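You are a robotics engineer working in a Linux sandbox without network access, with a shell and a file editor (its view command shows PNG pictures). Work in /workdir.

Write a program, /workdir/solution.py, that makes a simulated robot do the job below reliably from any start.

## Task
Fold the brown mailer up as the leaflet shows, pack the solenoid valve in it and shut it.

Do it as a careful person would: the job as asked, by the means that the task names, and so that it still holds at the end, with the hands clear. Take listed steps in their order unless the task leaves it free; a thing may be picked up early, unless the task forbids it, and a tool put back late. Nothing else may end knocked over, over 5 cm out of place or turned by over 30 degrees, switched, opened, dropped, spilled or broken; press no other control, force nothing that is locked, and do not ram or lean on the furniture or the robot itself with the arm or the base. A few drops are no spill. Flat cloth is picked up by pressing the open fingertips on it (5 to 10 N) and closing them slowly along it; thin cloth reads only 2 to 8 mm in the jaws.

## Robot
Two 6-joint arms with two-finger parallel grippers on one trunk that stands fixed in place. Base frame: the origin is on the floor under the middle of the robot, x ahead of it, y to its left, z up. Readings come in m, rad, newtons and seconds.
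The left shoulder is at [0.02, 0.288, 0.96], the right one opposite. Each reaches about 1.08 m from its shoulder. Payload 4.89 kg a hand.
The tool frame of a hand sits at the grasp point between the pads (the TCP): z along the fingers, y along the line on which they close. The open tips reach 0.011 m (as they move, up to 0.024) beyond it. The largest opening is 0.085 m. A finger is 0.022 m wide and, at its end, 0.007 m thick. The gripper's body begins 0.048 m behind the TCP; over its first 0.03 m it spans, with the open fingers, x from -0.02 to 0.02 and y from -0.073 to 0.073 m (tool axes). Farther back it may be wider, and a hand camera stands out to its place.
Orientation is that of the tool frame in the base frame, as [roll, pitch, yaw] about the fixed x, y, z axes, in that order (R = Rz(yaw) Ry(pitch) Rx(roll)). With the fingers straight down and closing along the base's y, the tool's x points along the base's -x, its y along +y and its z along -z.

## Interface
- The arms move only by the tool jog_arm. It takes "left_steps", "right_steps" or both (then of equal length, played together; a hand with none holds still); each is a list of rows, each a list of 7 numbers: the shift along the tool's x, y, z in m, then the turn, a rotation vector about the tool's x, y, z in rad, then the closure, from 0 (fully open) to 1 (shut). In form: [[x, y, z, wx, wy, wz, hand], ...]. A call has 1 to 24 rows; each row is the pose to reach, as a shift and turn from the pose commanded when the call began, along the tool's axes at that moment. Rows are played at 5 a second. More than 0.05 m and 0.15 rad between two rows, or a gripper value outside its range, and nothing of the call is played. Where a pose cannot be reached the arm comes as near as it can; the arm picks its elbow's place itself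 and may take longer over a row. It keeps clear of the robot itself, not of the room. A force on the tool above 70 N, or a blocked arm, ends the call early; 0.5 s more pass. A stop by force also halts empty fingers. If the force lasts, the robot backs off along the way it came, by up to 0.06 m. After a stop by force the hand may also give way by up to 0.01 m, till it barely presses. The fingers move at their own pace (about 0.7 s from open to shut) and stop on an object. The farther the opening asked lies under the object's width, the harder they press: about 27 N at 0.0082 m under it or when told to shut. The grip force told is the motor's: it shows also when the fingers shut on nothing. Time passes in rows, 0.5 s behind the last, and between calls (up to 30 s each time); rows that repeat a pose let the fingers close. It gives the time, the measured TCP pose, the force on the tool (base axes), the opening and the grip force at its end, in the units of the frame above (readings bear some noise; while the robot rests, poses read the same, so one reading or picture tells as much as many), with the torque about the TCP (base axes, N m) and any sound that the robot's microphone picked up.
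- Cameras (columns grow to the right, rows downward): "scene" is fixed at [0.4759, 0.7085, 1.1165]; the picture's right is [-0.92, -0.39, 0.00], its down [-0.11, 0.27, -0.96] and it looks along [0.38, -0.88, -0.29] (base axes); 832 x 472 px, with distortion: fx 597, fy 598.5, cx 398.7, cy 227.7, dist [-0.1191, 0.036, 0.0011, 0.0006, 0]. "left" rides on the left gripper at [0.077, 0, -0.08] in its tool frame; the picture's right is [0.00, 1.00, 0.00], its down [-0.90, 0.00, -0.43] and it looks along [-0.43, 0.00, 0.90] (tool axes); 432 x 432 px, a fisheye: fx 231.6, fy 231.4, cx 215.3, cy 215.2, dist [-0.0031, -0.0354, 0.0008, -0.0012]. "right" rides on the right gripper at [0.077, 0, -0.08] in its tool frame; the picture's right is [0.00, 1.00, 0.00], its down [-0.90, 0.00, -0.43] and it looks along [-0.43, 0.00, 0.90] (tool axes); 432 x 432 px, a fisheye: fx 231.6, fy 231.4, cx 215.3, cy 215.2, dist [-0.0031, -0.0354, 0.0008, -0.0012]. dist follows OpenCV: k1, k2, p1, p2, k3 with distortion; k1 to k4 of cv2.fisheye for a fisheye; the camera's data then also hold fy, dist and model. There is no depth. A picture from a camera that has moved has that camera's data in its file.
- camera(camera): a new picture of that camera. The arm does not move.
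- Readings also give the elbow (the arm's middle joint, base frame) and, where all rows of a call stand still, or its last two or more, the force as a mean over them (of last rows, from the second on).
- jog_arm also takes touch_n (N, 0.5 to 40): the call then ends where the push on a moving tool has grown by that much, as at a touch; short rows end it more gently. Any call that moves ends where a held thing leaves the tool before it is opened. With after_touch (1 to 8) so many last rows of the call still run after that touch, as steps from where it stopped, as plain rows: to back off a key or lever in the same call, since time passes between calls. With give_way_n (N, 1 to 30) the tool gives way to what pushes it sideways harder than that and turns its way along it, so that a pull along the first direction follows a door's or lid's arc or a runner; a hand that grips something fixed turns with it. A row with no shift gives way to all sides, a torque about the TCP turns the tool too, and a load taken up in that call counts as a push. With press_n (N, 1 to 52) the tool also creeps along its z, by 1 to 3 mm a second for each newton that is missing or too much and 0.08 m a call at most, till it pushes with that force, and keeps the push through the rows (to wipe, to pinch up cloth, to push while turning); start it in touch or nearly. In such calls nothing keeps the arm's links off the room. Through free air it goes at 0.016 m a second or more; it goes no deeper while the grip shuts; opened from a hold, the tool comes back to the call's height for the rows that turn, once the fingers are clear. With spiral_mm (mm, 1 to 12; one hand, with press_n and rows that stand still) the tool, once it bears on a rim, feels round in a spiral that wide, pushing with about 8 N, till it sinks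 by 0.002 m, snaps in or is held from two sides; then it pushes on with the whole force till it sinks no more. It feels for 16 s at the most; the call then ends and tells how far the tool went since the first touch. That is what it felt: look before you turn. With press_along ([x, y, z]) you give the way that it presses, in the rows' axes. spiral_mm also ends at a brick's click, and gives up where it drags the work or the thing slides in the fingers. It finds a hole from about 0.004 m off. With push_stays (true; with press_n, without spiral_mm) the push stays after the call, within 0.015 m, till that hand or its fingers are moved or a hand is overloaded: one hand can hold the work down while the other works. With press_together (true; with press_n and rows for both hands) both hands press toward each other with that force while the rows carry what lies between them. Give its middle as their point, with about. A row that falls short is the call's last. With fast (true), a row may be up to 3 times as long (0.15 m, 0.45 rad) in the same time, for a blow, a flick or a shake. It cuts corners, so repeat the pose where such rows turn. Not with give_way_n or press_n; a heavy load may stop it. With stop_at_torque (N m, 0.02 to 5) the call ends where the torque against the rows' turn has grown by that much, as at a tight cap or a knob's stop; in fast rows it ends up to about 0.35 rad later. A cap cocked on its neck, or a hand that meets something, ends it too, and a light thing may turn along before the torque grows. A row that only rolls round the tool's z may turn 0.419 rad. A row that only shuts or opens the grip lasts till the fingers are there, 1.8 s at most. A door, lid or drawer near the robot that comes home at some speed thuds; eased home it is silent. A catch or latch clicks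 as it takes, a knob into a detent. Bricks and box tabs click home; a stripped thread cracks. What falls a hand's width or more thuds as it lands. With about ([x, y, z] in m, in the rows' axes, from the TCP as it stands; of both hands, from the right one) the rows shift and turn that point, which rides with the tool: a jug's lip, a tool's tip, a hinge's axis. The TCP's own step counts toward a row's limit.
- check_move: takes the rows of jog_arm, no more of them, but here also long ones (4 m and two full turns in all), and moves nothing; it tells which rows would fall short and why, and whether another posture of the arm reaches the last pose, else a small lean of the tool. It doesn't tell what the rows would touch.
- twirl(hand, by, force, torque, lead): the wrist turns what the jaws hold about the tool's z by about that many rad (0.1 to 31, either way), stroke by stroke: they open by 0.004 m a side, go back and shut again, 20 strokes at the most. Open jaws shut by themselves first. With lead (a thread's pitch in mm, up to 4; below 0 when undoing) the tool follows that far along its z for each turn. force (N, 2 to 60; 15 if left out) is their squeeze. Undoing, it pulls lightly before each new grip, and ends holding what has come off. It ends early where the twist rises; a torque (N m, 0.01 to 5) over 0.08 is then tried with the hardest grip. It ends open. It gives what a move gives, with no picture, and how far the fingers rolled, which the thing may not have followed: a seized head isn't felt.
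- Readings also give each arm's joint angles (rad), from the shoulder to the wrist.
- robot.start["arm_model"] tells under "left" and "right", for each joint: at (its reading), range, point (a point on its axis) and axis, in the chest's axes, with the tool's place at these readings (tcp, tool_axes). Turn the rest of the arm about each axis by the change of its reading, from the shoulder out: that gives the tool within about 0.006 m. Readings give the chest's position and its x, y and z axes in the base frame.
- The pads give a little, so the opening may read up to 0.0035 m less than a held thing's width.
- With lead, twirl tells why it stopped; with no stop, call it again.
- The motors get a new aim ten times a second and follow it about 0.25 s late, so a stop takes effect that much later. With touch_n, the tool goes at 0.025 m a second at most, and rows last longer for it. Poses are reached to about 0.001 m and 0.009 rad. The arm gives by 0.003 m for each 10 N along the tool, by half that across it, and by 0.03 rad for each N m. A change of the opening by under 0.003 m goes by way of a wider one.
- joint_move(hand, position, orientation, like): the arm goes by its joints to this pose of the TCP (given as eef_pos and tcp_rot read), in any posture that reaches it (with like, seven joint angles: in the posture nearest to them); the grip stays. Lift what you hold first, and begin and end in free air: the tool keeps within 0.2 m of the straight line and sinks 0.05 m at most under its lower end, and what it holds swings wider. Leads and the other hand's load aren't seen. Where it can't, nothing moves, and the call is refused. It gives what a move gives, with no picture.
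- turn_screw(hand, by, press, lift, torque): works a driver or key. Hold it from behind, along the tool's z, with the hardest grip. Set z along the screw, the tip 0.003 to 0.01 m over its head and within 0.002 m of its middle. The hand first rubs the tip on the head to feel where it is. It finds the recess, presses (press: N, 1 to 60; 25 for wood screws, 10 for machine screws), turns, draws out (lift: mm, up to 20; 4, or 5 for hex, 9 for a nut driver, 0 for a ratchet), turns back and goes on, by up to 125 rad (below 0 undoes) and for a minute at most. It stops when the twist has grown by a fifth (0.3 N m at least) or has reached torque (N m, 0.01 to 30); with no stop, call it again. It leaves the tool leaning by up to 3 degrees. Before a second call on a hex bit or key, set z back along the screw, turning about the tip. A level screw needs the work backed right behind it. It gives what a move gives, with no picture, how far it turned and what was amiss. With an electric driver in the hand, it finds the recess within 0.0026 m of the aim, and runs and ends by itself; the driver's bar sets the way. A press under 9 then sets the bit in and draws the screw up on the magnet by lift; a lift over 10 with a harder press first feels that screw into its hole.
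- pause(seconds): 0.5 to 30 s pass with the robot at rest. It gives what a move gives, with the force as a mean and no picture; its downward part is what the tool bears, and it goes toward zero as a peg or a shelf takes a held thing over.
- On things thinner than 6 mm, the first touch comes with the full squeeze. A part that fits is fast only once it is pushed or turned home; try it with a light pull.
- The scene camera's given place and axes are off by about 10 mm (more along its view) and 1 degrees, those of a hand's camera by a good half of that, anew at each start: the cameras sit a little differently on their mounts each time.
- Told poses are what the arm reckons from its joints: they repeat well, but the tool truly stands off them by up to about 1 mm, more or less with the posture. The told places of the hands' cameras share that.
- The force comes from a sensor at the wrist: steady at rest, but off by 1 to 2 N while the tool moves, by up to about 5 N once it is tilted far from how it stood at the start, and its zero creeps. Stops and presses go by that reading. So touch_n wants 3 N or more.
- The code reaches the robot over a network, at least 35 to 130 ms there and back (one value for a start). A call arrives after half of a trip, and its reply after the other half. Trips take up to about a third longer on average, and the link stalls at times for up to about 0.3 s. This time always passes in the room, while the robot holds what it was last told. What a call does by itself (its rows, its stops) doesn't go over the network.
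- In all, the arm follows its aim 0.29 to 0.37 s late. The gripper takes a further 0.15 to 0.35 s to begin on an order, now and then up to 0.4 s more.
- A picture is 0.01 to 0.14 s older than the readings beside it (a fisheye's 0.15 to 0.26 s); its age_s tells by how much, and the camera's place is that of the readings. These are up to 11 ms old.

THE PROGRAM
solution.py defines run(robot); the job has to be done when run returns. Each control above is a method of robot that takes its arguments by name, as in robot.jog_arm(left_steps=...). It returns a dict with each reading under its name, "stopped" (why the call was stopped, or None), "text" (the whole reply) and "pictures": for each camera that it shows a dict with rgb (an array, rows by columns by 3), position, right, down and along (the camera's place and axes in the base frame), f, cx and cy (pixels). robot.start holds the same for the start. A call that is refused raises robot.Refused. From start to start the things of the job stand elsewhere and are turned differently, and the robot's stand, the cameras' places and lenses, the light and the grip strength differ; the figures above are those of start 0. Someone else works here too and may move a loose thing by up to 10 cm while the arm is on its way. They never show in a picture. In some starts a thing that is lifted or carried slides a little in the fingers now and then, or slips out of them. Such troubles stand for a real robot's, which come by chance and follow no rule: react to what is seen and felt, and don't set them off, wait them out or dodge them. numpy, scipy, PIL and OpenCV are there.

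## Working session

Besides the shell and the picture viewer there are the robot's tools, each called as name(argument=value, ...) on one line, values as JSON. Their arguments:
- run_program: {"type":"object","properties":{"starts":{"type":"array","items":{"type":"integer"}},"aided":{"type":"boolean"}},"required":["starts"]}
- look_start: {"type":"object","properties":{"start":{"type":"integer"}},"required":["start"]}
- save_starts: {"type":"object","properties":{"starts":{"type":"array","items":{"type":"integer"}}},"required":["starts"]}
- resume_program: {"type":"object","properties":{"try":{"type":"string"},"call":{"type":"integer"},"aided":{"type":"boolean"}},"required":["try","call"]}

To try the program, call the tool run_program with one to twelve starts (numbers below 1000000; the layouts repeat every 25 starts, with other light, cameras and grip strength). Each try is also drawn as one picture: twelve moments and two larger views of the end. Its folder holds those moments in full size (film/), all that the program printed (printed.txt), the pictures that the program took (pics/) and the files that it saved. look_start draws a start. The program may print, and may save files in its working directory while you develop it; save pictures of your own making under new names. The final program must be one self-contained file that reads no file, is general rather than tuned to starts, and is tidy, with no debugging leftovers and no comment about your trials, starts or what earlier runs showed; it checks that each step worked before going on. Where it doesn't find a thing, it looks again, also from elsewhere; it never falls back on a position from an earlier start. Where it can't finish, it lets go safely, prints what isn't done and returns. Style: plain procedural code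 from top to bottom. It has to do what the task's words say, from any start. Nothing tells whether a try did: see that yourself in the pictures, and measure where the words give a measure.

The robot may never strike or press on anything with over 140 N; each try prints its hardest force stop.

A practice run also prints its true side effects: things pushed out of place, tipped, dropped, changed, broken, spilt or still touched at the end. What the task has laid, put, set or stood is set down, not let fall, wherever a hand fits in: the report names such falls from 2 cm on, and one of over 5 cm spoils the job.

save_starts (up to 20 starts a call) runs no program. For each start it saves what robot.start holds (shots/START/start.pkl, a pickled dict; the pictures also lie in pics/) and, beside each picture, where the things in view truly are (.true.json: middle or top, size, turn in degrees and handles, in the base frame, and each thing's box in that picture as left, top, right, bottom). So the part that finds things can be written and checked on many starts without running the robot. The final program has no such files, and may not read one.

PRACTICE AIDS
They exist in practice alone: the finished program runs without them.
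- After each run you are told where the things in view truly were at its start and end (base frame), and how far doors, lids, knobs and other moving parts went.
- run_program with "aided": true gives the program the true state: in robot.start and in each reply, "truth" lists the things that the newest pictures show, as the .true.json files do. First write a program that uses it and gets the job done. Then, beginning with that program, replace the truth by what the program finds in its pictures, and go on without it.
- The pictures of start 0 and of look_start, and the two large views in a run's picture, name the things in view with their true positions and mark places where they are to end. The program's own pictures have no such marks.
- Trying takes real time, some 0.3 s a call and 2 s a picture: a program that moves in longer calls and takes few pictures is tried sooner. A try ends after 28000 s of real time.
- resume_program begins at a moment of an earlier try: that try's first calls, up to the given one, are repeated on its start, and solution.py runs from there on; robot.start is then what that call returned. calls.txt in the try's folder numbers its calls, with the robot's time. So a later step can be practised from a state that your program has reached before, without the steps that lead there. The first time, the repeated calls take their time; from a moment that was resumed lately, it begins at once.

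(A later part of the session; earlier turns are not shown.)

```bash
cd /workdir && sed -n 800,1161p solution.py
```

```text
    """The left hand holds the box down by its left wall."""
    move(left=[touch(M, [-89, -25, z], UP, lean(180, 25, -90)) for z in (120, 90, 59)])
    press('left', 20)


def centre_valve(M, coil):
    """Pushes a valve that has fallen into the box away from the wall, where a wing would land on it."""
    side = np.sign(coil[0])
    at = lambda x, z: tool(M, [side * x, np.clip(coil[1], -6, 16), z], rot([1, 0, 0], 10) @ lean(0, 0))
    brace(M)
    move(right=[at(73, 130), at(73, 70)], rest=2)
    move(right=at(73, 9), touch_n=5)
    z = tip_height('right')
    move(right=[at(22, z), at(35, z), at(35, 130)], step=10)
    let_go('left', 40)


def reseat_valve(M, coil):
    """Takes up a valve that has fallen into the box and sets it down in the middle."""
    grip = valve_grip(M @ frame(rot(UP, 180 * (coil[1] < 0)), [coil[0] / 1000, (coil[1] - 11 * np.sign(coil[1])) / 1000, 0]))
    at = lambda z, width=50: valve_hand(grip, grip.frame, z + THICK, width)
    move(right=at(100))
    return lift_valve(at) and put_valve(grip, M, THICK, 15)


# ---------------------------------------------------------------- the lid

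def wing_pusher(M, hand, angle, clear=0):
    s, a = SIGN[hand], np.radians(angle)
    normal = np.array([s * np.sin(a), np.cos(a), 0])
    point = np.array([s * (82 + 33 * np.cos(a)), 56 - 33 * np.sin(a), 116]) + normal * (1.5 + clear)
    side = np.interp(angle, [0, 60, 110, 155], [20, 0, -40, -65])
    return touch(M, point, normal, sided(hand, side, 45, 90 + side))


def fold_wing(M, hand):
    """One hand pinches the upright lid while the other folds a wing far over."""
    holder = OTHER[hand]
    pinch = lambda z, width: tool(M, [SIGN[holder] * 35, 56, z], sided(holder, 0, 25), width)
    start = wing_pusher(M, hand, 0, 18)
    move(**{holder: [raised(lookout(M, holder), 70), pinch(240, 72), pinch(148, 72)],
            hand: [tool(M, [SIGN[hand] * 190, 30, 175], sided(hand, 0, 35, 90)), drawn(start, 70), start]})
    move(**{holder: pinch(148, 0)}, rest=5)
    move(**{hand: [wing_pusher(M, hand, a) for a in (*range(0, 160, 15), 166)]})
    wait(4)
    move(**{hand: [wing_pusher(M, hand, a) for a in range(150, 79, -15)] + [drawn(wing_pusher(M, hand, 80), 70)]})
    move(**{holder: [pinch(148, 60)] * 3 + [pinch(240, 60), raised(lookout(M, holder), 70), lookout(M, holder)], hand: lookout(M, hand)})


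def heading(angle):
    """The direction that leans by `angle` from upright towards the front."""
    return rot([1, 0, 0], angle) @ UP


def on_flap(lid, flap, along, off=0):
    return np.array([0, 55, 56]) + 105 * heading(lid) + along * heading(lid + flap) + off * heading(lid + flap - 90)


def astride(tilt):
    return rot([1, 0, 0], tilt) @ lean(0, 0)


def backstop(M, y):
    return touch(M, [0, y, 43], [0, 1, 0], lean(160, 45, -70))


def crease_flap(M):
    """The right hand pinches the tuck flap, bends it in and then bends the lid forward with it.

    The lid is tipped back meanwhile, which keeps the wrist clear of the table's edge.
    """
    pinch = lambda lid, flap, width=0, along=10: tool(M, on_flap(lid, flap, along), astride(lid + flap), width)
    move(right=[raised(lookout(M, 'right'), 70), pinch(0, 0, 72, 75), pinch(0, 0, 72)])
    brace(M)
    move(right=pinch(0, 0), rest=5)
    move(right=[pinch(*key) for key in ((-3, 10), (-8, 25), (-10, 45), (-12, 60), (-14, 80), (-16, 101))])
    wait(2)
    move(right=pinch(3, 83), step=20)
    let_go('left', 20)
    move(left=lookout(M, 'left'))
    move(right=[pinch(*key) for key in ((15, 72), (30, 59), (40, 52), (48, 45))], step=20)
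    wait(2)
    move(right=[pinch(35, 55), pinch(25, 56)], step=20)
    move(right=[pinch(25, 56, 30)] * 3 + [pinch(25, 56, 30, 75), lookout(M, 'right')])


def shut_lid(M):
    """With the left hand behind the box, the right straddles the lid's corner: one finger bends the flap in, the other lowers the lid."""
    at = lambda point, tilt: tool(M, point + heading(tilt - 90) * 22, astride(tilt), 44)
    tuck = [at(on_flap(lid, flap, 35, 1.5), tilt) for lid, flap, tilt in (
        (24, 57, 8), (36, 68, 8), (45, 85, 8), (50, 102, 10), (54, 112, 18), (60, 112, 24), (65, 110, 28))]
    home = [at([0, y, z], tilt) for y, z, tilt in ((-49, 66, 21), (-54, 65, 14), (-56, 65, 7), (-58, 64, 0), (-58, 64, -8))]
    move(left=[tool(M, [-140, 90, 90], lean(160, 45, -70)), backstop(M, 80), backstop(M, 62)], right=[raised(lookout(M, 'right'), 50), raised(tuck[0], 50), raised(tuck[0], 15)])
    move(left=backstop(M, 50), step=5)
    move(right=tuck, step=6)
    move(right=home, step=4)
    press('right', 12)
    wait(5)
    tucked = tip_height('right') < 61
    let_go('right', 40)
    move(left=[backstop(M, 80), raised(backstop(M, 80), 80), lookout(M, 'left')], right=lookout(M, 'right'))
    wait(5)
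    return tucked


# ---------------------------------------------------------------- finding things

def overview(x, y, height, turn=0, apart=140, tilt=0):
    """Pictures from both hands, held over a place on the table."""
    F = lying(min(x, 0.76), np.clip(y, -0.2, 0.2), -90)
    move(**{hand: tool(F, [SIGN[hand] * apart, 0, height], lean(turn - 90, tilt)) for hand in HANDS}, rest=1)
    return look()


def find_mailer(views, shapes=({},)):
    """Searches the whole table for the mailer in one of these shapes, from other places too if need be."""
    for x, y in ((0.72, 0), (0.68, -0.12), (0.68, 0.12), (None, None)):
        found = []
        for fold in shapes:
            score, M = search_mailer(views, fold)
            M, _, counts = fit(views, M, fold, {})
            found.append((sum(counts) * (score > 0.7), M))
        count, M = max(found, key=lambda hit: hit[0])
        if count > 100:
            return M
        if x is not None:
            views = overview(x, y, 290)
    raise Failed('the mailer is not to be seen')


def take_bearings():
    """Finds the blank and the table's edge; the blank's outline also tells how the cameras sit on the hands."""
    views = [as_view(hand, S.last['pictures'][hand]) for hand in HANDS]
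    for _ in range(3):
        M = find_mailer(views)
        x, y, _ = to_base(M, MIDDLE)
        S.views = overview(x, y, 70, 0, 110, 20) + overview(x, y, 170, -75) + overview(x, y, 170, 75) + overview(x, y, 270)
        S.mailer, _, counts = fit(S.views, M, {}, {}, calibrate=True)
        S.edge, views = table_edge(S.views), S.views[-2:]
        if sorted(counts)[2] > 70 and S.edge is not None:
            return
    raise Failed('the blank and the edge of the table could not be measured')


def seek_valve(views):
    """The valve's frame, or None; where the pictures do not show it, the right hand looks along the table."""
    V = find_valve(views)
    for x, y in ((0.74, -0.36), (0.88, -0.36), (0.74, -0.52), (0.74, -0.18)):
        if V is None:
            move(right=tool(lying(x, y, -90), [0, 0, 260], lean(-90, 10), 62), rest=1)
            V = find_valve(look(['right']))
    return V


def survey(expected, station=lookout, hands=HANDS):
    """Measures where the mailer lies and how far the parts in `expected` are folded."""
    for _ in range(3):
        move(**{hand: station(S.mailer, hand) for hand in hands}, rest=1)
        S.views = look(hands)
        guess = {**S.fold, **expected}
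        slack = {name: 8 if name in expected else 4 for name in guess}
        M, fold, counts = fit(S.views, S.mailer, guess, slack)
        for name in expected:
            scores = {angle: agreement(S.views, M, {**fold, name: angle}) for angle in range(0, 125, 5)}
            best = max(scores, key=scores.get)
            if scores[best] > agreement(S.views, M, fold) + 250:
                M, fold, counts = fit(S.views, M, {**fold, name: best}, slack)
        fits = np.mean(counts) > 80
        if fits and gap(M, S.mailer)[0] < 0.012:
            S.mailer = M
            S.fold.update({name: fold[name] for name in expected})
            return
        S.mailer = M if fits else find_mailer(S.views, (guess, S.fold))
    raise Failed('the mailer could not be measured')


# ---------------------------------------------------------------- the job

AT_EDGE, CLEAR_OF_EDGE = 0.030, 0.078


def withdraw():
    """Sets down what is carried, opens the fingers a little and lifts both hands clear."""
    for hand in HANDS:
        resync(hand)
    if S.carrying:
        move(right=raised(S.aim['right'], -tip_height('right')), touch_n=8, carrying=True)
        S.carrying = False
    move(**{hand: opened(S.aim[hand], min(opening(hand) + 20, OPENING)) for hand in HANDS}, rest=4)
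    move(**{hand: drawn(S.aim[hand], 50) for hand in HANDS}, rest=2)
    for hand in HANDS:
        resync(hand)
    move(**{hand: raised(S.aim[hand], max(0, 230 - tip_height(hand))) for hand in HANDS})


def attempt(action, *arguments):
    """Whether an action went well; where an arm is stopped on the way, the hands are lifted clear."""
    try:
        return action(*arguments) is not False
    except Failed:
        withdraw()
        return False


def sweep(M, goal):
    """Points that the blank's rim passes on its way to the goal."""
    rim = np.vstack([part.rim for part in MAILER.values()])[::4] - MIDDLE
    start, end = (T @ frame(p=np.divide(MIDDLE, 1000)) for T in (M, goal))
    return np.vstack([to_base(between(start, end, t), rim) for t in np.linspace(0, 1, 20)])


def move_valve_aside():
    """Sets the valve down on a free spot if it lies in the blank's way."""
    swept = sweep(S.mailer, lying(S.edge + AT_EDGE, 0, -90))
    room = lambda point: np.linalg.norm(swept[:, :2] - point[:2], axis=1).min()
    patch = table_grid(span(0, 0.06, 0.015), span(0, 0.06, 0.015), 0)
    free = lambda point: np.any([seen_at(view, patch + [*point, 0]) == TOP for view in S.views], 0).all()
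    spots = [np.array([x, y]) for x in S.edge + np.arange(0.10, 0.25, 0.03) for y in np.arange(-0.34, -0.62, -0.02)]
    spots = [spot for spot in spots if room(spot) > 0.11 and free(spot)]
    views = S.views
    for _ in range(4):
        V = seek_valve(views)
        if V is None:
            raise Failed('the valve is not to be seen')
        if room(V[:2, 3]) > 0.075 or not spots:
            return
        G = lying(*min(spots, key=lambda spot: np.linalg.norm(spot - [S.edge + 0.14, -0.34])), -90)
        move(left=raised(lookout(lying(S.edge + 0.1, 0.1, -90), 'left'), 80))
        grip = pick_valve(V)
        if grip and put_valve(grip, G, 0, 15):
            return
        views = look(['right'])
    raise Failed('the valve could not be moved out of the way')


def bring_blank_to_edge():
    goal = lying(S.edge + AT_EDGE, 0, -90)
    for _ in range(20):
        views = overview(*to_base(S.mailer, MIDDLE)[:2], 200)
        S.mailer = M = find_mailer(views)
        if abs(M[0, 3] - goal[0, 3]) < 0.003 and abs(M[1, 3]) < 0.015 and abs(wrap(yaw_of(M) + 90)) < 1.6:
            return
        shift, turn = next_stroke(M, goal)
        attempt(stroke, M, shift, turn)
        S.mailer = frame(p=shift) @ M
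    raise Failed('the blank does not slide to the edge')


def slide_mailer(x, y):
    attempt(drag, S.mailer, np.array([x, y, 0]))
    S.mailer = frame(p=[x, y, 0]) @ S.mailer
    survey({})


def shift_mailer(from_edge):
    """Keeps the middle of the base at that distance from the table's edge."""
    if max(S.fold.values(), default=0) < 15 and abs(wrap(yaw_of(S.mailer) + 90)) > 5:
        bring_blank_to_edge()
    for _ in range(5):
        x, y = S.edge + from_edge - S.mailer[0, 3], -S.mailer[1, 3]
        if abs(x) < 0.008 and abs(y) < 0.04:
            return
        slide_mailer(x, y * (abs(y) > 0.02))
    raise Failed('the mailer does not slide into place')


def fold_step(action, hands, expected, short, at_edge=True, station=lookout):
    """Repeats an action until it tells of no fault and the folds are seen within `short` degrees of the expected ones."""
    for _ in range(3):
        if at_edge:
            shift_mailer(AT_EDGE)
        sound = attempt(action, S.mailer, *hands)
        survey(expected, station)
        if sound and all(S.fold[name] > angle - short for name, angle in expected.items()):
            return
    raise Failed('it did not stay folded: ' + ', '.join(expected))


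def coil_in_box():
    """Where in the box the valve's grey coil is seen, or None."""
    move(right=tool(S.mailer, [0, 15, 130], lean(-90, 22), 62), rest=1)
    view = look(['right'])[0]
    move(right=lookout(S.mailer, 'right'))
    inside = np.moveaxis(np.mgrid[-90:91, -46:47, 28:29], 0, -1)[:, :, 0]
    coil = inside[abs(sample(view.warm, project(view, to_base(S.mailer, inside))) - 0.07) < 0.1]
    return coil.mean(0) if len(coil) > 300 else None


def bring_valve(V):
    """Carries the valve low over the table and wide of the standing lid, then over the right wall into the box."""
    behind = min(to_local(S.mailer, V[:3, 3])[1], 150)
    grip = pick_valve(V)
    if not (grip and carry_valve(grip, S.mailer, [(285, behind, 15), (240, 0, 15)])):
        return False
    survey({}, hands=['left'])
    return carry_valve(grip, S.mailer, [(215, 0, 15), (155, 0, 84), (0, 0, 84)]) and put_valve(grip, S.mailer, THICK, 25)


def fetch_valve():
    """Brings the valve; where it is close by the box or stands on end, this go only puts that right."""
    standing = find_valve(S.views, STANDING, 0.7)
    V = seek_valve(S.views) if standing is None else standing
    if S.mailer[1, 3] < 0.05 and (V is None or (to_local(S.mailer, V[:3, 3])[:2] < [200, 150]).all()):
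        move(right=lookout(S.mailer, 'right'))
        slide_mailer(S.edge + CLEAR_OF_EDGE - S.mailer[0, 3], 0.08)
    elif standing is not None:
        lay_valve_flat(V, S.mailer @ frame(rot(UP, 70), [0.35, 0.01, 0]))
    elif V is not None:
        return bring_valve(V)
    return False


def pack_valve():
    shift_mailer(CLEAR_OF_EDGE)
    coil = None
    for _ in range(9):
        if coil is None:
            seated = attempt(fetch_valve)
        elif abs(coil[0]) > 15:
            attempt(centre_valve, S.mailer, coil)
        else:
            seated = attempt(reseat_valve, S.mailer, coil)
        survey({})
        coil = coil_in_box()
        if coil is not None and seated and abs(coil[0]) < 25:
            return
    if coil is None or abs(coil[0]) > 25:
        raise Failed('the valve did not get into the box')


def run(robot):
    S.robot, S.last, S.clicks, S.carrying, S.fold = robot, robot.start, 0, False, {}
    S.aim = {hand: (measured(hand), 1 - opening(hand) / OPENING) for hand in HANDS}
    S.mounts = {hand: np.zeros(6) for hand in HANDS}
    to_do = ['folding the mailer up', 'packing the valve', 'shutting the lid']
    try:
        take_bearings()
        move_valve_aside()
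        bring_blank_to_edge()
        fold_step(fold_back_wall, [], {'back wall': 75}, 13)
        fold_step(fold_front_wall, [], {'front wall': 76}, 13)
        for hand in HANDS:
            fold_step(fold_ears, [hand], {hand + ' front ear': 89, hand + ' back ear': 89}, 18)
        for hand in HANDS:
            fold_step(raise_side, [hand], {hand + ' outer wall': 46}, 10)
        for hand in HANDS:
            fold_step(roll_side, [hand], {hand + ' outer wall': 90, hand + ' wall top': 90, hand + ' inner wall': 90, 'front wall': 88, 'back wall': 88}, 25)
        to_do.pop(0)
        pack_valve()
        to_do.pop(0)
        for hand in HANDS:
            fold_step(fold_wing, [hand], {hand + ' wing': 93}, 12, at_edge=False)
        fold_step(crease_flap, [], {'lid': 24, 'tuck flap': 54}, 14, at_edge=False)
        fold_step(shut_lid, [], {'lid': 91, 'tuck flap': 90}, 8, at_edge=False, station=low_lookout)
        print('The mailer is folded, packed and shut.')
    except (Failed, robot.Refused) as trouble:
        print(f'Not done: {", ".join(to_do)} ({trouble}).')
    try:
        withdraw()
    except (Failed, robot.Refused) as trouble:
        print(f'The hands could not be lifted clear ({trouble}).')
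```

```bash
cd /workdir && cat build.sh res.py rl.sh; ls src; cat src/dbg.py 2>/dev/null | head -80
```

```text
#!/bin/bash
# usage: build.sh RUNFILE...   (development build with dbg.py)
cd /workdir; cat src/a_motion.py src/b_model.py src/c_vision.py src/d_steps.py > solution.py
for f in "$@"; do cat src/$f.py >> solution.py; done; python3 -m py_compile solution.py
#!/usr/bin/env python3
# usage: res.py RUN CALL < steps   builds solution.py that resumes with the state of RUN just after CALL
import sys, pickle, subprocess, textwrap, numpy as np, glob
run, call = sys.argv[1], int(sys.argv[2])
recs = pickle.load(open(f'/workdir/runs/{run}/records.pkl', 'rb'))
r = next((r for r in recs if r['call'] > call), recs[-1])
body = sys.stdin.read()
src = f'''

def run(robot):
    S.robot, S.clicks, S.carrying, S.fold = robot, 0, False, { {k: round(float(v), 1) for k, v in r['fold'].items()} }
    D.calls = {call}
    wait(0.5)
    S.aim = {{hand: (measured(hand), 1 if opening(hand) < 1 else 1 - opening(hand) / OPENING) for hand in HANDS}}
    S.mounts = {{h: np.array(v) for h, v in { {h: np.round(v, 3).tolist() for h, v in r['mounts'].items()} }.items()}}
    S.mailer, S.edge, S.views = np.array({r['mailer'].tolist()}), {r['edge']}, []
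    try:
{textwrap.indent(body, ' ' * 8)}
        print('finished')
    except (Failed, robot.Refused) as trouble:
        print('Not done', trouble)
'''
open('/workdir/src/r.py', 'w').write(src)
subprocess.run(['./build.sh', 'e_run', 'r', 'dbg'], cwd='/workdir')
#!/bin/bash
# compact log of a run: rl.sh RUN [width]
grep -v "scan " /workdir/runs/$1/log.txt | sed -E "s/box \[([^]]*)\]/\1/; s/, 0\.741//; s/ (LFe|RFe|LBe|RBe|Lo|Ro)=(89|90|91)\b//g; s/; the commanded pose[^']*//; s/array//g" | cut -c1-${2:-220}
a_motion.py
aided.py
b_model.py
c_vision.py
d_steps.py
dbg.py
e_run.py
r.py
x.py


import pickle
SHORT = {'front wall': 'F', 'back wall': 'B', 'lid': 'lid', 'tuck flap': 'tuck', 'left front ear': 'LFe', 'right front ear': 'RFe', 'left back ear': 'LBe', 'right back ear': 'RBe',
         'left outer wall': 'Lo', 'left wall top': 'Lt', 'left inner wall': 'Li', 'right outer wall': 'Ro', 'right wall top': 'Rt', 'right inner wall': 'Ri', 'left lid wing': 'Lw', 'right lid wing': 'Rw'}
D = SimpleNamespace(calls=0, truth={}, records=[], last_look=-9)


def log(*a):
    with open('log.txt', 'a') as f:
        print(*a, file=f)


def take_truth(r):
    for t in r.get('truth', []):
        D.truth[t['name']] = t


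def note():
    D.calls += 1
    D.truth = {}
    take_truth(S.last)
    extra = [l for l in S.last['text'].split('\n') if not l.startswith(('stops so far', 'clock', 'chest', 'left_', 'right_', 'left joints', 'right joints'))]
    if extra:
        log('   !', D.calls, [e[:110] for e in extra], *([h[0], np.round(S.last[h + '_ft_force']), np.round(S.last[h + '_torque'], 1)] for h in HANDS if S.last['stopped']))


def true_frame():
    t = D.truth
    m = t['brown mailer']
    yaw = np.radians(m['yaw'])
    c = np.array(m['centre'])
    num = 0j
    for name, p in {'left outer wall': -93.2, 'right outer wall': 93.2, 'front wall': -54j, 'back wall': 54j}.items():
        if 'brown mailer ' + name in t:
            d = np.array(t['brown mailer ' + name]['pivot']) - c
            num += complex(d[0], d[1]) * np.conj(p)
    if num != 0:
        yaw += 0.5 * np.angle(num * np.exp(-1j * yaw))
    return lying(c[0], c[1], np.degrees(yaw))


def show(label, M=None):
    t = D.truth
    s = f"[{D.calls} {S.last.get('clock', 0):.0f}s] {label}:"
    if 'brown mailer' in t:
        m = t['brown mailer']
        s += f" box {m['centre']} y{m['yaw']:.0f}" + (f" t{m['tilt']}" if m['tilt'] else '')
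    s += ' ' + ' '.join(f"{k}={t['brown mailer ' + n]['now']:.0f}" for n, k in SHORT.items() if 'brown mailer ' + n in t and abs(t['brown mailer ' + n]['now']) > 2.5)
    if M is not None and 'solenoid valve' in t and label in ('gripped', 'touched', 'set down', 'shut'):
        v = t['solenoid valve']
        s += ' VALVE %s t%s' % (np.round(to_local(M, v['centre'])).tolist(), v['tilt'])
    if M is not None:
        for h in HANDS:
            tip = to_local(M, to_base(measured(h), UP * tip_reach(opening(h))))
            F = M[:3, :3].T @ np.array(S.last.get(h + '_mean force', S.last[h + '_ft_force']))
            if tip[2] < 155:
                s += ' | %s %.0f,%.0f,%.1f F%.0f,%.0f,%.0f w%.0f' % (h[0], *tip, *F, opening(h))
    log(s)


def keep(hand, reply):
    D.calls += 1
    if D.last_look != D.calls - 1:
        D.truth = {}
    D.last_look = D.calls
    take_truth(reply)
    D.records.append(dict(call=D.calls, hand=hand, last={k: v for k, v in S.last.items() if k != 'pictures'}, truth=reply.get('truth'), pic=reply['pictures'][hand],
                          fold=dict(S.fold), mailer=getattr(S, 'mailer', None), edge=getattr(S, 'edge', None), mounts=dict(S.mounts)))


def compare(label, *more):
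    s = f"[{D.calls} {S.last.get('clock', 0):.0f}s] == {label} at {S.mailer[0, 3] - S.edge if S.edge else 0:.3f},{S.mailer[1, 3]:.3f},{yaw_of(S.mailer):.1f}"
    if 'brown mailer' in D.truth:
        T = true_frame()
        s += ' err %.1f,%.1f,%.1f' % (*to_local(T, S.mailer[:3, 3])[:2], wrap(yaw_of(S.mailer) - yaw_of(T)))
    for n, a in S.fold.items():
        k = n.replace(' wing', ' lid wing')
        t = D.truth.get('brown mailer ' + k)
        if more and isinstance(more[-1], dict) and n in more[-1] or t and abs(t['now'] - a) > 6:
```

```bash
cd /workdir && cat > solution.py <<'E'
def run(robot):
    print(robot.start['stopped'])
    print(robot.start['text'])
E
awk '{d=$2-p; p=$2; if ($4=="jog_arm" && d<1.05) print $1, $2, d}' runs/075_start254/calls.txt; wc -l runs/075_start254/calls.txt
```

```text
150 294.6 0.9
167 333.7 0.9
191 371.5 0.9
254 runs/075_start254/calls.txt
```

resume_program(try="075_start254", call=191)

```text
start 254: the program ran to its end; ended at 372 s after 0 calls; force stops 1, the hardest at 70 N; side effects: pk valve is still touched; picture: runs/076_start254/film.png
truly, at the start (base frame, m): brown mailer middle [0.789, -0.03, 0.741], turned 35.0 degrees; solenoid valve middle [0.903, -0.323, 0.753], turned 88.0 degrees; brown mailer inside top [0.787, -0.027, 0.743], turned 35.0 degrees; brown mailer left lid wing middle [0.613, 0.046, 0.741], turned to 0.0 degrees (shut 90.0, open 0.0); brown mailer tuck flap middle [0.655, 0.165, 0.741], turned to -0.0 degrees (shut 90.0, open 0.0); brown mailer lid middle [0.698, 0.103, 0.741], turned to -0.0 degrees (shut 90.0, open 0.0); brown mailer left back ear middle [0.651, -0.029, 0.741], turned to 0.0 degrees (shut 90.0, open 0.0); brown mailer back wall middle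 [0.743, 0.037, 0.741], turned to -0.0 degrees (shut 90.0, open 0.0); brown mailer right lid wing middle [0.781, 0.161, 0.741], turned to 0.0 degrees (shut 90.0, open 0.0); brown mailer left outer wall middle [0.69, -0.099, 0.741], turned to -0.0 degrees (shut 90.0, open 0.0); brown mailer left wall top middle [0.664, -0.116, 0.741], turned to 0.0 degrees (shut 90.0, open 0.0); brown mailer right back ear middle [0.838, 0.1, 0.741], turned to 0.0 degrees (shut 90.0, open 0.0); brown mailer left inner wall middle [0.639, -0.134, 0.741], turned to 0.0 degrees (shut 90.0, open 0.0)
truly, at the end (base frame, m): brown mailer middle [0.704, 0.001, 0.741], turned -89.0 degrees; solenoid valve middle [0.903, -0.323, 0.768], turned 90.0 degrees; brown mailer inside top [0.708, 0.001, 0.743], turned -89.0 degrees; brown mailer left lid wing middle [0.761, 0.104, 0.85], turned to -1.3 degrees (shut 90.0, open 0.0); brown mailer left wall top middle [0.703, 0.091, 0.796], turned to 90.7 degrees (shut 90.0, open 0.0); brown mailer left outer wall middle [0.703, 0.094, 0.769], turned to 89.5 degrees (shut 90.0, open 0.0); brown mailer left front ear middle [0.672, 0.091, 0.768], turned to 89.4 degrees (shut 90.0, open 0.0); brown mailer left inner wall middle [0.703, 0.087, 0.769], turned to 88.6 degrees (shut 90.0, open 0.0); brown mailer left back ear middle [0.734, 0.091, 0.768], turned to 89.4 degrees (shut 90.0, open 0.0); brown mailer tuck flap middle [0.764, 0.002, 0.925], turned to 0.8 degrees (shut 90.0, open 0.0); brown mailer lid middle [0.762, 0.002, 0.849], turned to 0.1 degrees (shut 90.0, open 0.0); brown mailer front wall middle [0.649, 0.0, 0.769], turned to 88.5 degrees (shut 90.0, open 0.0); brown mailer back wall middle [0.759, 0.002, 0.769], turned to 87.9 degrees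 (shut 90.0, open 0.0); brown mailer right lid wing middle [0.763, -0.1, 0.85], turned to -0.6 degrees (shut 90.0, open 0.0); brown mailer right back ear middle [0.736, -0.089, 0.768], turned to 89.4 degrees (shut 90.0, open 0.0); brown mailer right outer wall middle [0.705, -0.093, 0.769], turned to 89.5 degrees (shut 90.0, open 0.0)
truly, parts that move: brown mailer left lid wing turns from 90 (shut) to 0 (open) degrees: 0 at the start, -1.9 to 1.4 on the way, -1.3 at the end; brown mailer tuck flap turns from 90 (shut) to 0 (open) degrees: -0 at the start, -0 to 1 on the way, 0.8 at the end; brown mailer lid turns from 90 (shut) to 0 (open) degrees: -0 at the start, -10.6 to 5 on the way, 0.1 at the end; brown mailer left back ear turns from 90 (shut) to 0 (open) degrees: 0 at the start, -0.5 to 153.4 on the way, 89.4 at the end; brown mailer back wall turns from 90 (shut) to 0 (open) degrees: -0 at the start, -0.5 to 134.5 on the way, 87.9 at the end; brown mailer right lid wing turns from 90 (shut) to 0 (open) degrees: 0 at the start, -0.6 to 0.9 on the way, -0.6 at the end; brown mailer left outer wall turns from 90 (shut) to 0 (open) degrees: -0 at the start, -0 to 90.5 on the way, 89.5 at the end; brown mailer left wall top turns from 90 (shut) to 0 (open) degrees: 0 at the start, -0.1 to 99.3 on the way, 90.7 at the end
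None
clock: 371.5
left_eef_pos: [0.6733, 0.1831, 0.9264]
left_tcp_rot: [-2.757, 0.211, -3.094]
left_ft_force: [1.5, 0.1, 0.1]
left_torque: [0.02, 0.18, -0.04]
left_width: 0.0
left_grasp_force: 35.4
left_joint angles: [0.026, 0.37, 0.0, 1.84, 2.449, 1.203, 0.077]
left_elbow: [0.2141, 0.409, 1.3561]
right_eef_pos: [0.8845, -0.3233, 0.7843]
right_tcp_rot: [3.141, 0.262, 3.142]
right_ft_force: [-0.8, 1.0, -0.7]
right_torque: [-0.15, -0.07, -0.04]
right_width: 0.03
right_grasp_force: 42.5
right_joint angles: [-0.049, 0.922, 0.0, 1.26, 2.443, 1.559, -0.047]
right_elbow: [0.3981, -0.4299, 1.2169]
right joints allow a turn about the tool's z of: [2.967, -2.967]
chest position: [0.0001, 0.0, 0.9599]
chest axes: [[1.0, 0.0, -0.0001], [0.0, 1.0, 0.0], [0.0001, 0.0, 1.0]]
stops so far: 1, the hardest at 70 N
```

resume_program(try="075_start254", call=71)

```text
start 254: the program ran to its end; ended at 109 s after 0 calls; force stops 1, the hardest at 70 N; side effects: mailer is still touched; mailer flap is still touched; picture: runs/077_start254/film.png
truly, at the start (base frame, m): brown mailer middle [0.789, -0.03, 0.741], turned 35.0 degrees; solenoid valve middle [0.903, -0.323, 0.753], turned 88.0 degrees; brown mailer inside top [0.787, -0.027, 0.743], turned 35.0 degrees; brown mailer left lid wing middle [0.613, 0.046, 0.741], turned to 0.0 degrees (shut 90.0, open 0.0); brown mailer tuck flap middle [0.655, 0.165, 0.741], turned to -0.0 degrees (shut 90.0, open 0.0); brown mailer lid middle [0.698, 0.103, 0.741], turned to -0.0 degrees (shut 90.0, open 0.0); brown mailer left back ear middle [0.651, -0.029, 0.741], turned to 0.0 degrees (shut 90.0, open 0.0); brown mailer back wall middle [0.743, 0.037, 0.741], turned to -0.0 degrees (shut 90.0, open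 0.0); brown mailer right lid wing middle [0.781, 0.161, 0.741], turned to 0.0 degrees (shut 90.0, open 0.0); brown mailer left outer wall middle [0.69, -0.099, 0.741], turned to -0.0 degrees (shut 90.0, open 0.0); brown mailer left wall top middle [0.664, -0.116, 0.741], turned to 0.0 degrees (shut 90.0, open 0.0); brown mailer right back ear middle [0.838, 0.1, 0.741], turned to 0.0 degrees (shut 90.0, open 0.0); brown mailer left inner wall middle [0.639, -0.134, 0.741], turned to 0.0 degrees (shut 90.0, open 0.0)
truly, at the end (base frame, m): brown mailer middle [0.659, 0.0, 0.741], turned -91.0 degrees; solenoid valve middle [0.903, -0.323, 0.753], turned 88.0 degrees; brown mailer inside top [0.663, 0.0, 0.743], turned -91.0 degrees; brown mailer left lid wing middle [0.821, 0.099, 0.759], turned to 0.8 degrees (shut 90.0, open 0.0); brown mailer front wall middle [0.577, 0.001, 0.741], turned to -0.9 degrees (shut 90.0, open 0.0); brown mailer tuck flap middle [0.893, -0.004, 0.774], turned to 0.6 degrees (shut 90.0, open 0.0); brown mailer back wall middle [0.74, -0.001, 0.745], turned to 6.7 degrees (shut 90.0, open 0.0); brown mailer lid middle [0.819, -0.003, 0.759], turned to 5.0 degrees (shut 90.0, open 0.0); brown mailer left outer wall middle [0.661, 0.121, 0.742], turned to 0.1 degrees (shut 90.0, open 0.0); brown mailer right outer wall middle [0.657, -0.121, 0.742], turned to 0.1 degrees (shut 90.0, open 0.0); brown mailer left front ear middle [0.58, 0.115, 0.741], turned to 0.2 degrees (shut 90.0, open 0.0); brown mailer right front ear middle [0.577, -0.112, 0.741], turned to 0.5 degrees (shut 90.0, open 0.0); brown mailer left back ear middle [0.74, 0.112, 0.745], turned to 1.2 degrees (shut 90.0, open 0.0); brown mailer right back ear middle [0.737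, -0.115, 0.745], turned to 0.9 degrees (shut 90.0, open 0.0); brown mailer left wall top middle [0.661, 0.152, 0.742], turned to -0.1 degrees (shut 90.0, open 0.0); brown mailer right wall top middle [0.656, -0.152, 0.742], turned to 0.0 degrees (shut 90.0, open 0.0)
truly, parts that move: brown mailer left lid wing turns from 90 (shut) to 0 (open) degrees: 0 at the start, 0 to 0.8 on the way, 0.8 at the end; brown mailer tuck flap turns from 90 (shut) to 0 (open) degrees: -0 at the start, -0 to 0.6 on the way, 0.6 at the end; brown mailer lid turns from 90 (shut) to 0 (open) degrees: -0 at the start, -0 to 5 on the way, 5 at the end; brown mailer left back ear turns from 90 (shut) to 0 (open) degrees: 0 at the start, 0 to 1.3 on the way, 1.2 at the end; brown mailer back wall turns from 90 (shut) to 0 (open) degrees: -0 at the start, -0.5 to 6.7 on the way, 6.7 at the end; brown mailer right lid wing turns from 90 (shut) to 0 (open) degrees: 0 at the start, 0 to 0.9 on the way, 0.8 at the end; brown mailer left outer wall turns from 90 (shut) to 0 (open) degrees: -0 at the start, -0 to 0.2 on the way, 0.1 at the end; brown mailer left wall top turns from 90 (shut) to 0 (open) degrees: 0 at the start, -0.1 to 0 on the way, -0.1 at the end
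None
clock: 109.4
left_eef_pos: [0.8933, 0.0851, 0.7662]
left_tcp_rot: [-3.141, -1.045, -1.721]
left_ft_force: [1.6, -1.5, -0.2]
left_mean force: [1.72, -1.36, -0.29]
left_torque: [0.24, 0.06, -0.14]
left_width: 0.0
left_grasp_force: 35.0
left_joint angles: [-0.007, 1.3, 0.0, 0.689, 1.726, 0.546, 1.265]
left_elbow: [0.4702, 0.416, 1.073]
right_eef_pos: [0.6509, 0.0008, 0.7637]
right_tcp_rot: [3.131, 1.068, 3.121]
right_ft_force: [-2.3, 0.2, 25.3]
right_mean force: [-1.64, 0.85, 20.19]
right_still pressing with: 25
right_torque: [-0.22, -0.15, -0.31]
right_width: 0.0
right_grasp_force: 32.9
right_joint angles: [0.6, 1.058, 0.0, 1.758, 3.796, 2.096, 0.33]
right_elbow: [0.3618, -0.205, 1.1681]
right joints allow a turn about the tool's z of: [2.618, -3.316]
chest position: [-0.0004, 0.0, 0.9599]
chest axes: [[1.0, 0.0, 0.0005], [0.0, 1.0, 0.0], [-0.0005, 0.0, 1.0]]
stops so far: 1, the hardest at 70 N
```

```bash
cd /workdir && grep -l "force" runs/*/log.txt 2>/dev/null | tail -20; grep -h -B1 -A1 "70 N\|force on" runs/0[5-7]*/log.txt 2>/dev/null | cut -c1-260 | tail -40
```

```text
runs/036_start5/log.txt
runs/038_start5/log.txt
runs/040_start15/log.txt
runs/041_start15/log.txt
runs/044_start22/log.txt
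runs/044_start23/log.txt
runs/045_start6/log.txt
runs/046_start36/log.txt
runs/047_start59/log.txt
runs/048_start29/log.txt
runs/049_start29/log.txt
runs/050_start111/log.txt
runs/054_start111/log.txt
runs/056_start111/log.txt
runs/057_start136/log.txt
runs/058_start140/log.txt
runs/064_start220/log.txt
runs/065_start220/log.txt
runs/066_start220/log.txt
runs/069_start231/log.txt
[36 50s] == slide at 0.110,-0.049,-28.6 err -0.1,-1.1,-0.3
   ! 39 ['stopped in row 8 (left hand): the force on the tool passed its limit at 70 N (the readings are from after the '] ['l', array([-1.,  1.,  2.]), array([-0. , -0.1, -0.1])] ['r', array([ 1., -0.,  0.]), array([0. , 0.1, 0. ])]
search 1.80 [222, 256]
--
search 1.08 [167, 80]
   ! 162 ['left hand out of reach, approached as far as the arm can: row 14 (row 14: the arm would meet the other arm; sh', 'stopped in row 14 (left hand): the force on the tool passed its limit at 95 N (the readings are from after the'] ['l', array([ 1., 12.,
--
[181 346s] rolled: box [0.617, -0.027, 0.741] y-99 F=88 B=92 LFe=143 RFe=75 LBe=164 RBe=88 Lo=82 Lt=44 Li=67 Ro=14 | l -64,2,51.1 F15,-3,53 w54 | r 91,-1,20.5 F-0,0,-0 w20
   ! 182 ['stopped in row 5 (left hand): the force on the tool passed its limit at 74 N (the readings are from after the '] ['l', array([0., 2., 8.]), array([-0.6,  0.4,  0.1])] ['r', array([-0.,  1.,  1.]), array([-0.1,  0. ,  0. ])]
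   scan left outer wall 61 65 60.0
--
[168 326s] dragged: box [0.625, -0.083, 0.741] y-86 F=76 B=69 LFe=90 RFe=93 LBe=88 RBe=88 Lo=44 Lt=6 Ro=43 | r -109,6,5.1 F4,-2,10 w0
   ! 169 ['stopped in row 5 (right hand): the force on the tool passed its limit at 70 N (the readings are from after the'] ['l', array([-1.,  1.,  2.]), array([-0.1,  0. , -0.1])] ['r', array([ 0.,  0., -1.]), array([-0.1, -0.1, -0.1])]
search 0.98 [143, 119]
--
[47 67s] == slide at 0.127,-0.051,-20.4 err -0.5,0.6,-0.3
   ! 50 ['stopped in row 6 (left hand): the force on the tool passed its limit at 70 N (the readings are from after the '] ['l', array([-1.,  0.,  1.]), array([ 0. , -0.1,  0.1])] ['r', array([-0.,  1.,  1.]), array([-0.2, -0. , -0.1])]
search 1.76 [252, 253]
--
[40 64s] == slide at 0.122,0.053,-169.6 err 0.5,0.3,-0.4
   ! 43 ['stopped in row 2 (right hand): the force on the tool passed its limit at 70 N (the readings are from after the'] ['l', array([-2.,  1.,  0.]), array([-0.1, -0.2,  0. ])] ['r', array([-1., -2.,  1.]), array([ 0.1, -0.2, -0. ])]
search 1.66 [209, 233]
```

resume_program(try="075_start254", call=39)

```text
start 254: the program ran to its end; ended at 58 s after 0 calls; force stops 1, the hardest at 70 N; side effects: mailer is still touched; mailer back is still touched; picture: runs/078_start254/film.png
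truly, at the start (base frame, m): brown mailer middle [0.789, -0.03, 0.741], turned 35.0 degrees; solenoid valve middle [0.903, -0.323, 0.753], turned 88.0 degrees; brown mailer inside top [0.787, -0.027, 0.743], turned 35.0 degrees; brown mailer left lid wing middle [0.613, 0.046, 0.741], turned to 0.0 degrees (shut 90.0, open 0.0); brown mailer tuck flap middle [0.655, 0.165, 0.741], turned to -0.0 degrees (shut 90.0, open 0.0); brown mailer lid middle [0.698, 0.103, 0.741], turned to -0.0 degrees (shut 90.0, open 0.0); brown mailer left back ear middle [0.651, -0.029, 0.741], turned to 0.0 degrees (shut 90.0, open 0.0); brown mailer back wall middle [0.743, 0.037, 0.741], turned to -0.0 degrees (shut 90.0, open 0.0); brown mailer right lid wing middle [0.781, 0.161, 0.741], turned to 0.0 degrees (shut 90.0, open 0.0); brown mailer left outer wall middle [0.69, -0.099, 0.741], turned to -0.0 degrees (shut 90.0, open 0.0); brown mailer left wall top middle [0.664, -0.116, 0.741], turned to 0.0 degrees (shut 90.0, open 0.0); brown mailer right back ear middle [0.838, 0.1, 0.741], turned to 0.0 degrees (shut 90.0, open 0.0); brown mailer left inner wall middle [0.639, -0.134, 0.741], turned to 0.0 degrees (shut 90.0, open 0.0)
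truly, at the end (base frame, m): brown mailer middle [0.693, -0.017, 0.741], turned -69.0 degrees; solenoid valve middle [0.903, -0.323, 0.753], turned 88.0 degrees; brown mailer inside top [0.697, -0.016, 0.743], turned -69.0 degrees; brown mailer left back ear middle [0.726, 0.118, 0.742], turned to 1.3 degrees (shut 90.0, open 0.0); brown mailer front wall middle [0.617, -0.047, 0.742], turned to 0.1 degrees (shut 90.0, open 0.0); brown mailer back wall middle [0.769, 0.013, 0.741], turned to -0.0 degrees (shut 90.0, open 0.0); brown mailer right front ear middle [0.66, -0.152, 0.742], turned to 0.5 degrees (shut 90.0, open 0.0); brown mailer left lid wing middle [0.807, 0.137, 0.742], turned to 0.8 degrees (shut 90.0, open 0.0); brown mailer right outer wall middle [0.737, -0.13, 0.741], turned to 0.0 degrees (shut 90.0, open 0.0); brown mailer left outer wall middle [0.649, 0.095, 0.742], turned to 0.1 degrees (shut 90.0, open 0.0); brown mailer lid middle [0.843, 0.042, 0.742], turned to 0.0 degrees (shut 90.0, open 0.0); brown mailer left wall top middle [0.637, 0.124, 0.742], turned to -0.1 degrees (shut 90.0, open 0.0); brown mailer right wall top middle [0.748, -0.159, 0.741], turned to 0.1 degrees (shut 90.0, open 0.0); brown mailer left inner wall middle [0.626, 0.152, 0.742], turned to -0.0 degrees (shut 90.0, open 0.0); brown mailer right back ear middle [0.809, -0.094, 0.742], turned to 1.0 degrees (shut 90.0, open 0.0); brown mailer right inner wall middle [0.759, -0.187, 0.742], turned to -0.0 degrees (shut 90.0, open 0.0)
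truly, parts that move: brown mailer left lid wing turns from 90 (shut) to 0 (open) degrees: 0 at the start, 0 to 0.8 on the way, 0.8 at the end; brown mailer tuck flap turns from 90 (shut) to 0 (open) degrees: -0 at the start, -0 to 0.6 on the way, 0.6 at the end; brown mailer lid turns from 90 (shut) to 0 (open) degrees: -0 at the start, -0 to 0.2 on the way, 0 at the end; brown mailer left back ear turns from 90 (shut) to 0 (open) degrees: 0 at the start, 0 to 1.3 on the way, 1.3 at the end; brown mailer back wall turns from 90 (shut) to 0 (open) degrees: -0 at the start, -0.2 to -0 on the way, -0 at the end; brown mailer right lid wing turns from 90 (shut) to 0 (open) degrees: 0 at the start, 0 to 0.9 on the way, 0.8 at the end; brown mailer left outer wall turns from 90 (shut) to 0 (open) degrees: -0 at the start, -0 to 0.2 on the way, 0.1 at the end; brown mailer left wall top turns from 90 (shut) to 0 (open) degrees: 0 at the start, -0.1 to 0 on the way, -0.1 at the end
stopped in row 8 (left hand): the force on the tool passed its limit at 70 N (the readings are from after the stop); the commanded pose is now the measured one
clock: 58.4
left_eef_pos: [0.7445, 0.0764, 0.7696]
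left_tcp_rot: [-3.14, 0.342, 2.447]
left_ft_force: [0.0, 0.2, -0.1]
left_torque: [0.01, 0.0, 0.01]
left_width: 0.0
left_grasp_force: 35.4
left_joint angles: [0.241, 0.815, 0.0, 1.566, 2.69, 1.422, -0.429]
left_elbow: [0.3591, 0.339, 1.2511]
right_eef_pos: [0.6642, -0.0732, 0.7698]
right_tcp_rot: [-3.128, 0.353, -2.444]
right_ft_force: [-2.4, 0.3, 1.1]
right_torque: [-0.04, -0.31, -0.06]
right_width: 0.0
right_grasp_force: 34.3
right_joint angles: [0.283, 0.709, 0.0, 1.812, 2.85, 1.443, -0.393]
right_elbow: [0.3231, -0.3359, 1.2829]
left joints allow a turn about the tool's z of: [2.618, -3.491]
right joints allow a turn about the tool's z of: [3.316, -2.618]
chest position: [-0.0005, 0.0003, 0.9599]
chest axes: [[1.0, 0.0, 0.0005], [0.0, 1.0, -0.0003], [-0.0005, 0.0003, 1.0]]
stops so far: 1, the hardest at 70 N
stopped in row 8 (left hand): the force on the tool passed its limit at 70 N (the readings are from after the stop); the commanded pose is now the measured one
```

```bash
cd /workdir; for f in runs/0[4-6]*/log.txt; do grep -H -B3 "passed its limit" $f | grep -A1 "== slide" | cut -c1-260; done | head -40
```

```text
runs/040_start15/log.txt-[29 46s] == slide at 0.168,-0.052,135.5 err -0.0,0.8,-0.3
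runs/040_start15/log.txt:   ! 32 ['stopped in row 8 (right hand): the force on the tool passed its limit at 70 N (the readings are from after the'] ['l', array([ 0., -0.,  1.]), array([0. , 0.1, 0. ])] ['r', array([0., 0., 1.]), array([-0.,  0.,  0.])]
--
runs/040_start15/log.txt-[45 71s] == slide at 0.107,0.050,-164.8 err 0.7,-0.7,0.2
runs/040_start15/log.txt:   ! 48 ['stopped in row 6 (right hand): the force on the tool passed its limit at 70 N (the readings are from after the'] ['l', array([-2.,  1.,  2.]), array([-0. , -0.1,  0. ])] ['r', array([ 0., -1.,  2.]), array([0., 0., 0.])]
runs/045_start6/log.txt-[15 18s] == slide at 0.147,0.037,-63.2 err 0.0,0.3,-0.2
runs/045_start6/log.txt:   ! 18 ['stopped in row 7 (left hand): the force on the tool passed its limit at 70 N (the readings are from after the '] ['l', array([ 1.,  2., -0.]), array([-0.2,  0.1, -0.1])] ['r', array([-1.,  1., -0.]), array([-0.1, -0.1, -0. ])]
runs/050_start111/log.txt-[36 50s] == slide at 0.110,-0.049,-28.6 err -0.1,-1.1,-0.3
runs/050_start111/log.txt:   ! 39 ['stopped in row 8 (left hand): the force on the tool passed its limit at 70 N (the readings are from after the '] ['l', array([-1.,  1.,  2.]), array([-0. , -0.1, -0.1])] ['r', array([ 1., -0.,  0.]), array([0. , 0.1, 0. ])]
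runs/057_start136/log.txt-[47 67s] == slide at 0.127,-0.051,-20.4 err -0.5,0.6,-0.3
runs/057_start136/log.txt:   ! 50 ['stopped in row 6 (left hand): the force on the tool passed its limit at 70 N (the readings are from after the '] ['l', array([-1.,  0.,  1.]), array([ 0. , -0.1,  0.1])] ['r', array([-0.,  1.,  1.]), array([-0.2, -0. , -0.1]
runs/058_start140/log.txt-[40 64s] == slide at 0.122,0.053,-169.6 err 0.5,0.3,-0.4
runs/058_start140/log.txt:   ! 43 ['stopped in row 2 (right hand): the force on the tool passed its limit at 70 N (the readings are from after the'] ['l', array([-2.,  1.,  0.]), array([-0.1, -0.2,  0. ])] ['r', array([-1., -2.,  1.]), array([ 0.1, -0.2, -0. ]
```

```bash
cd /workdir && cp tmp/final_075.py solution.py && md5sum solution.py
```

```text
ae648210ce805a83db08aa297b8198db  solution.py
```

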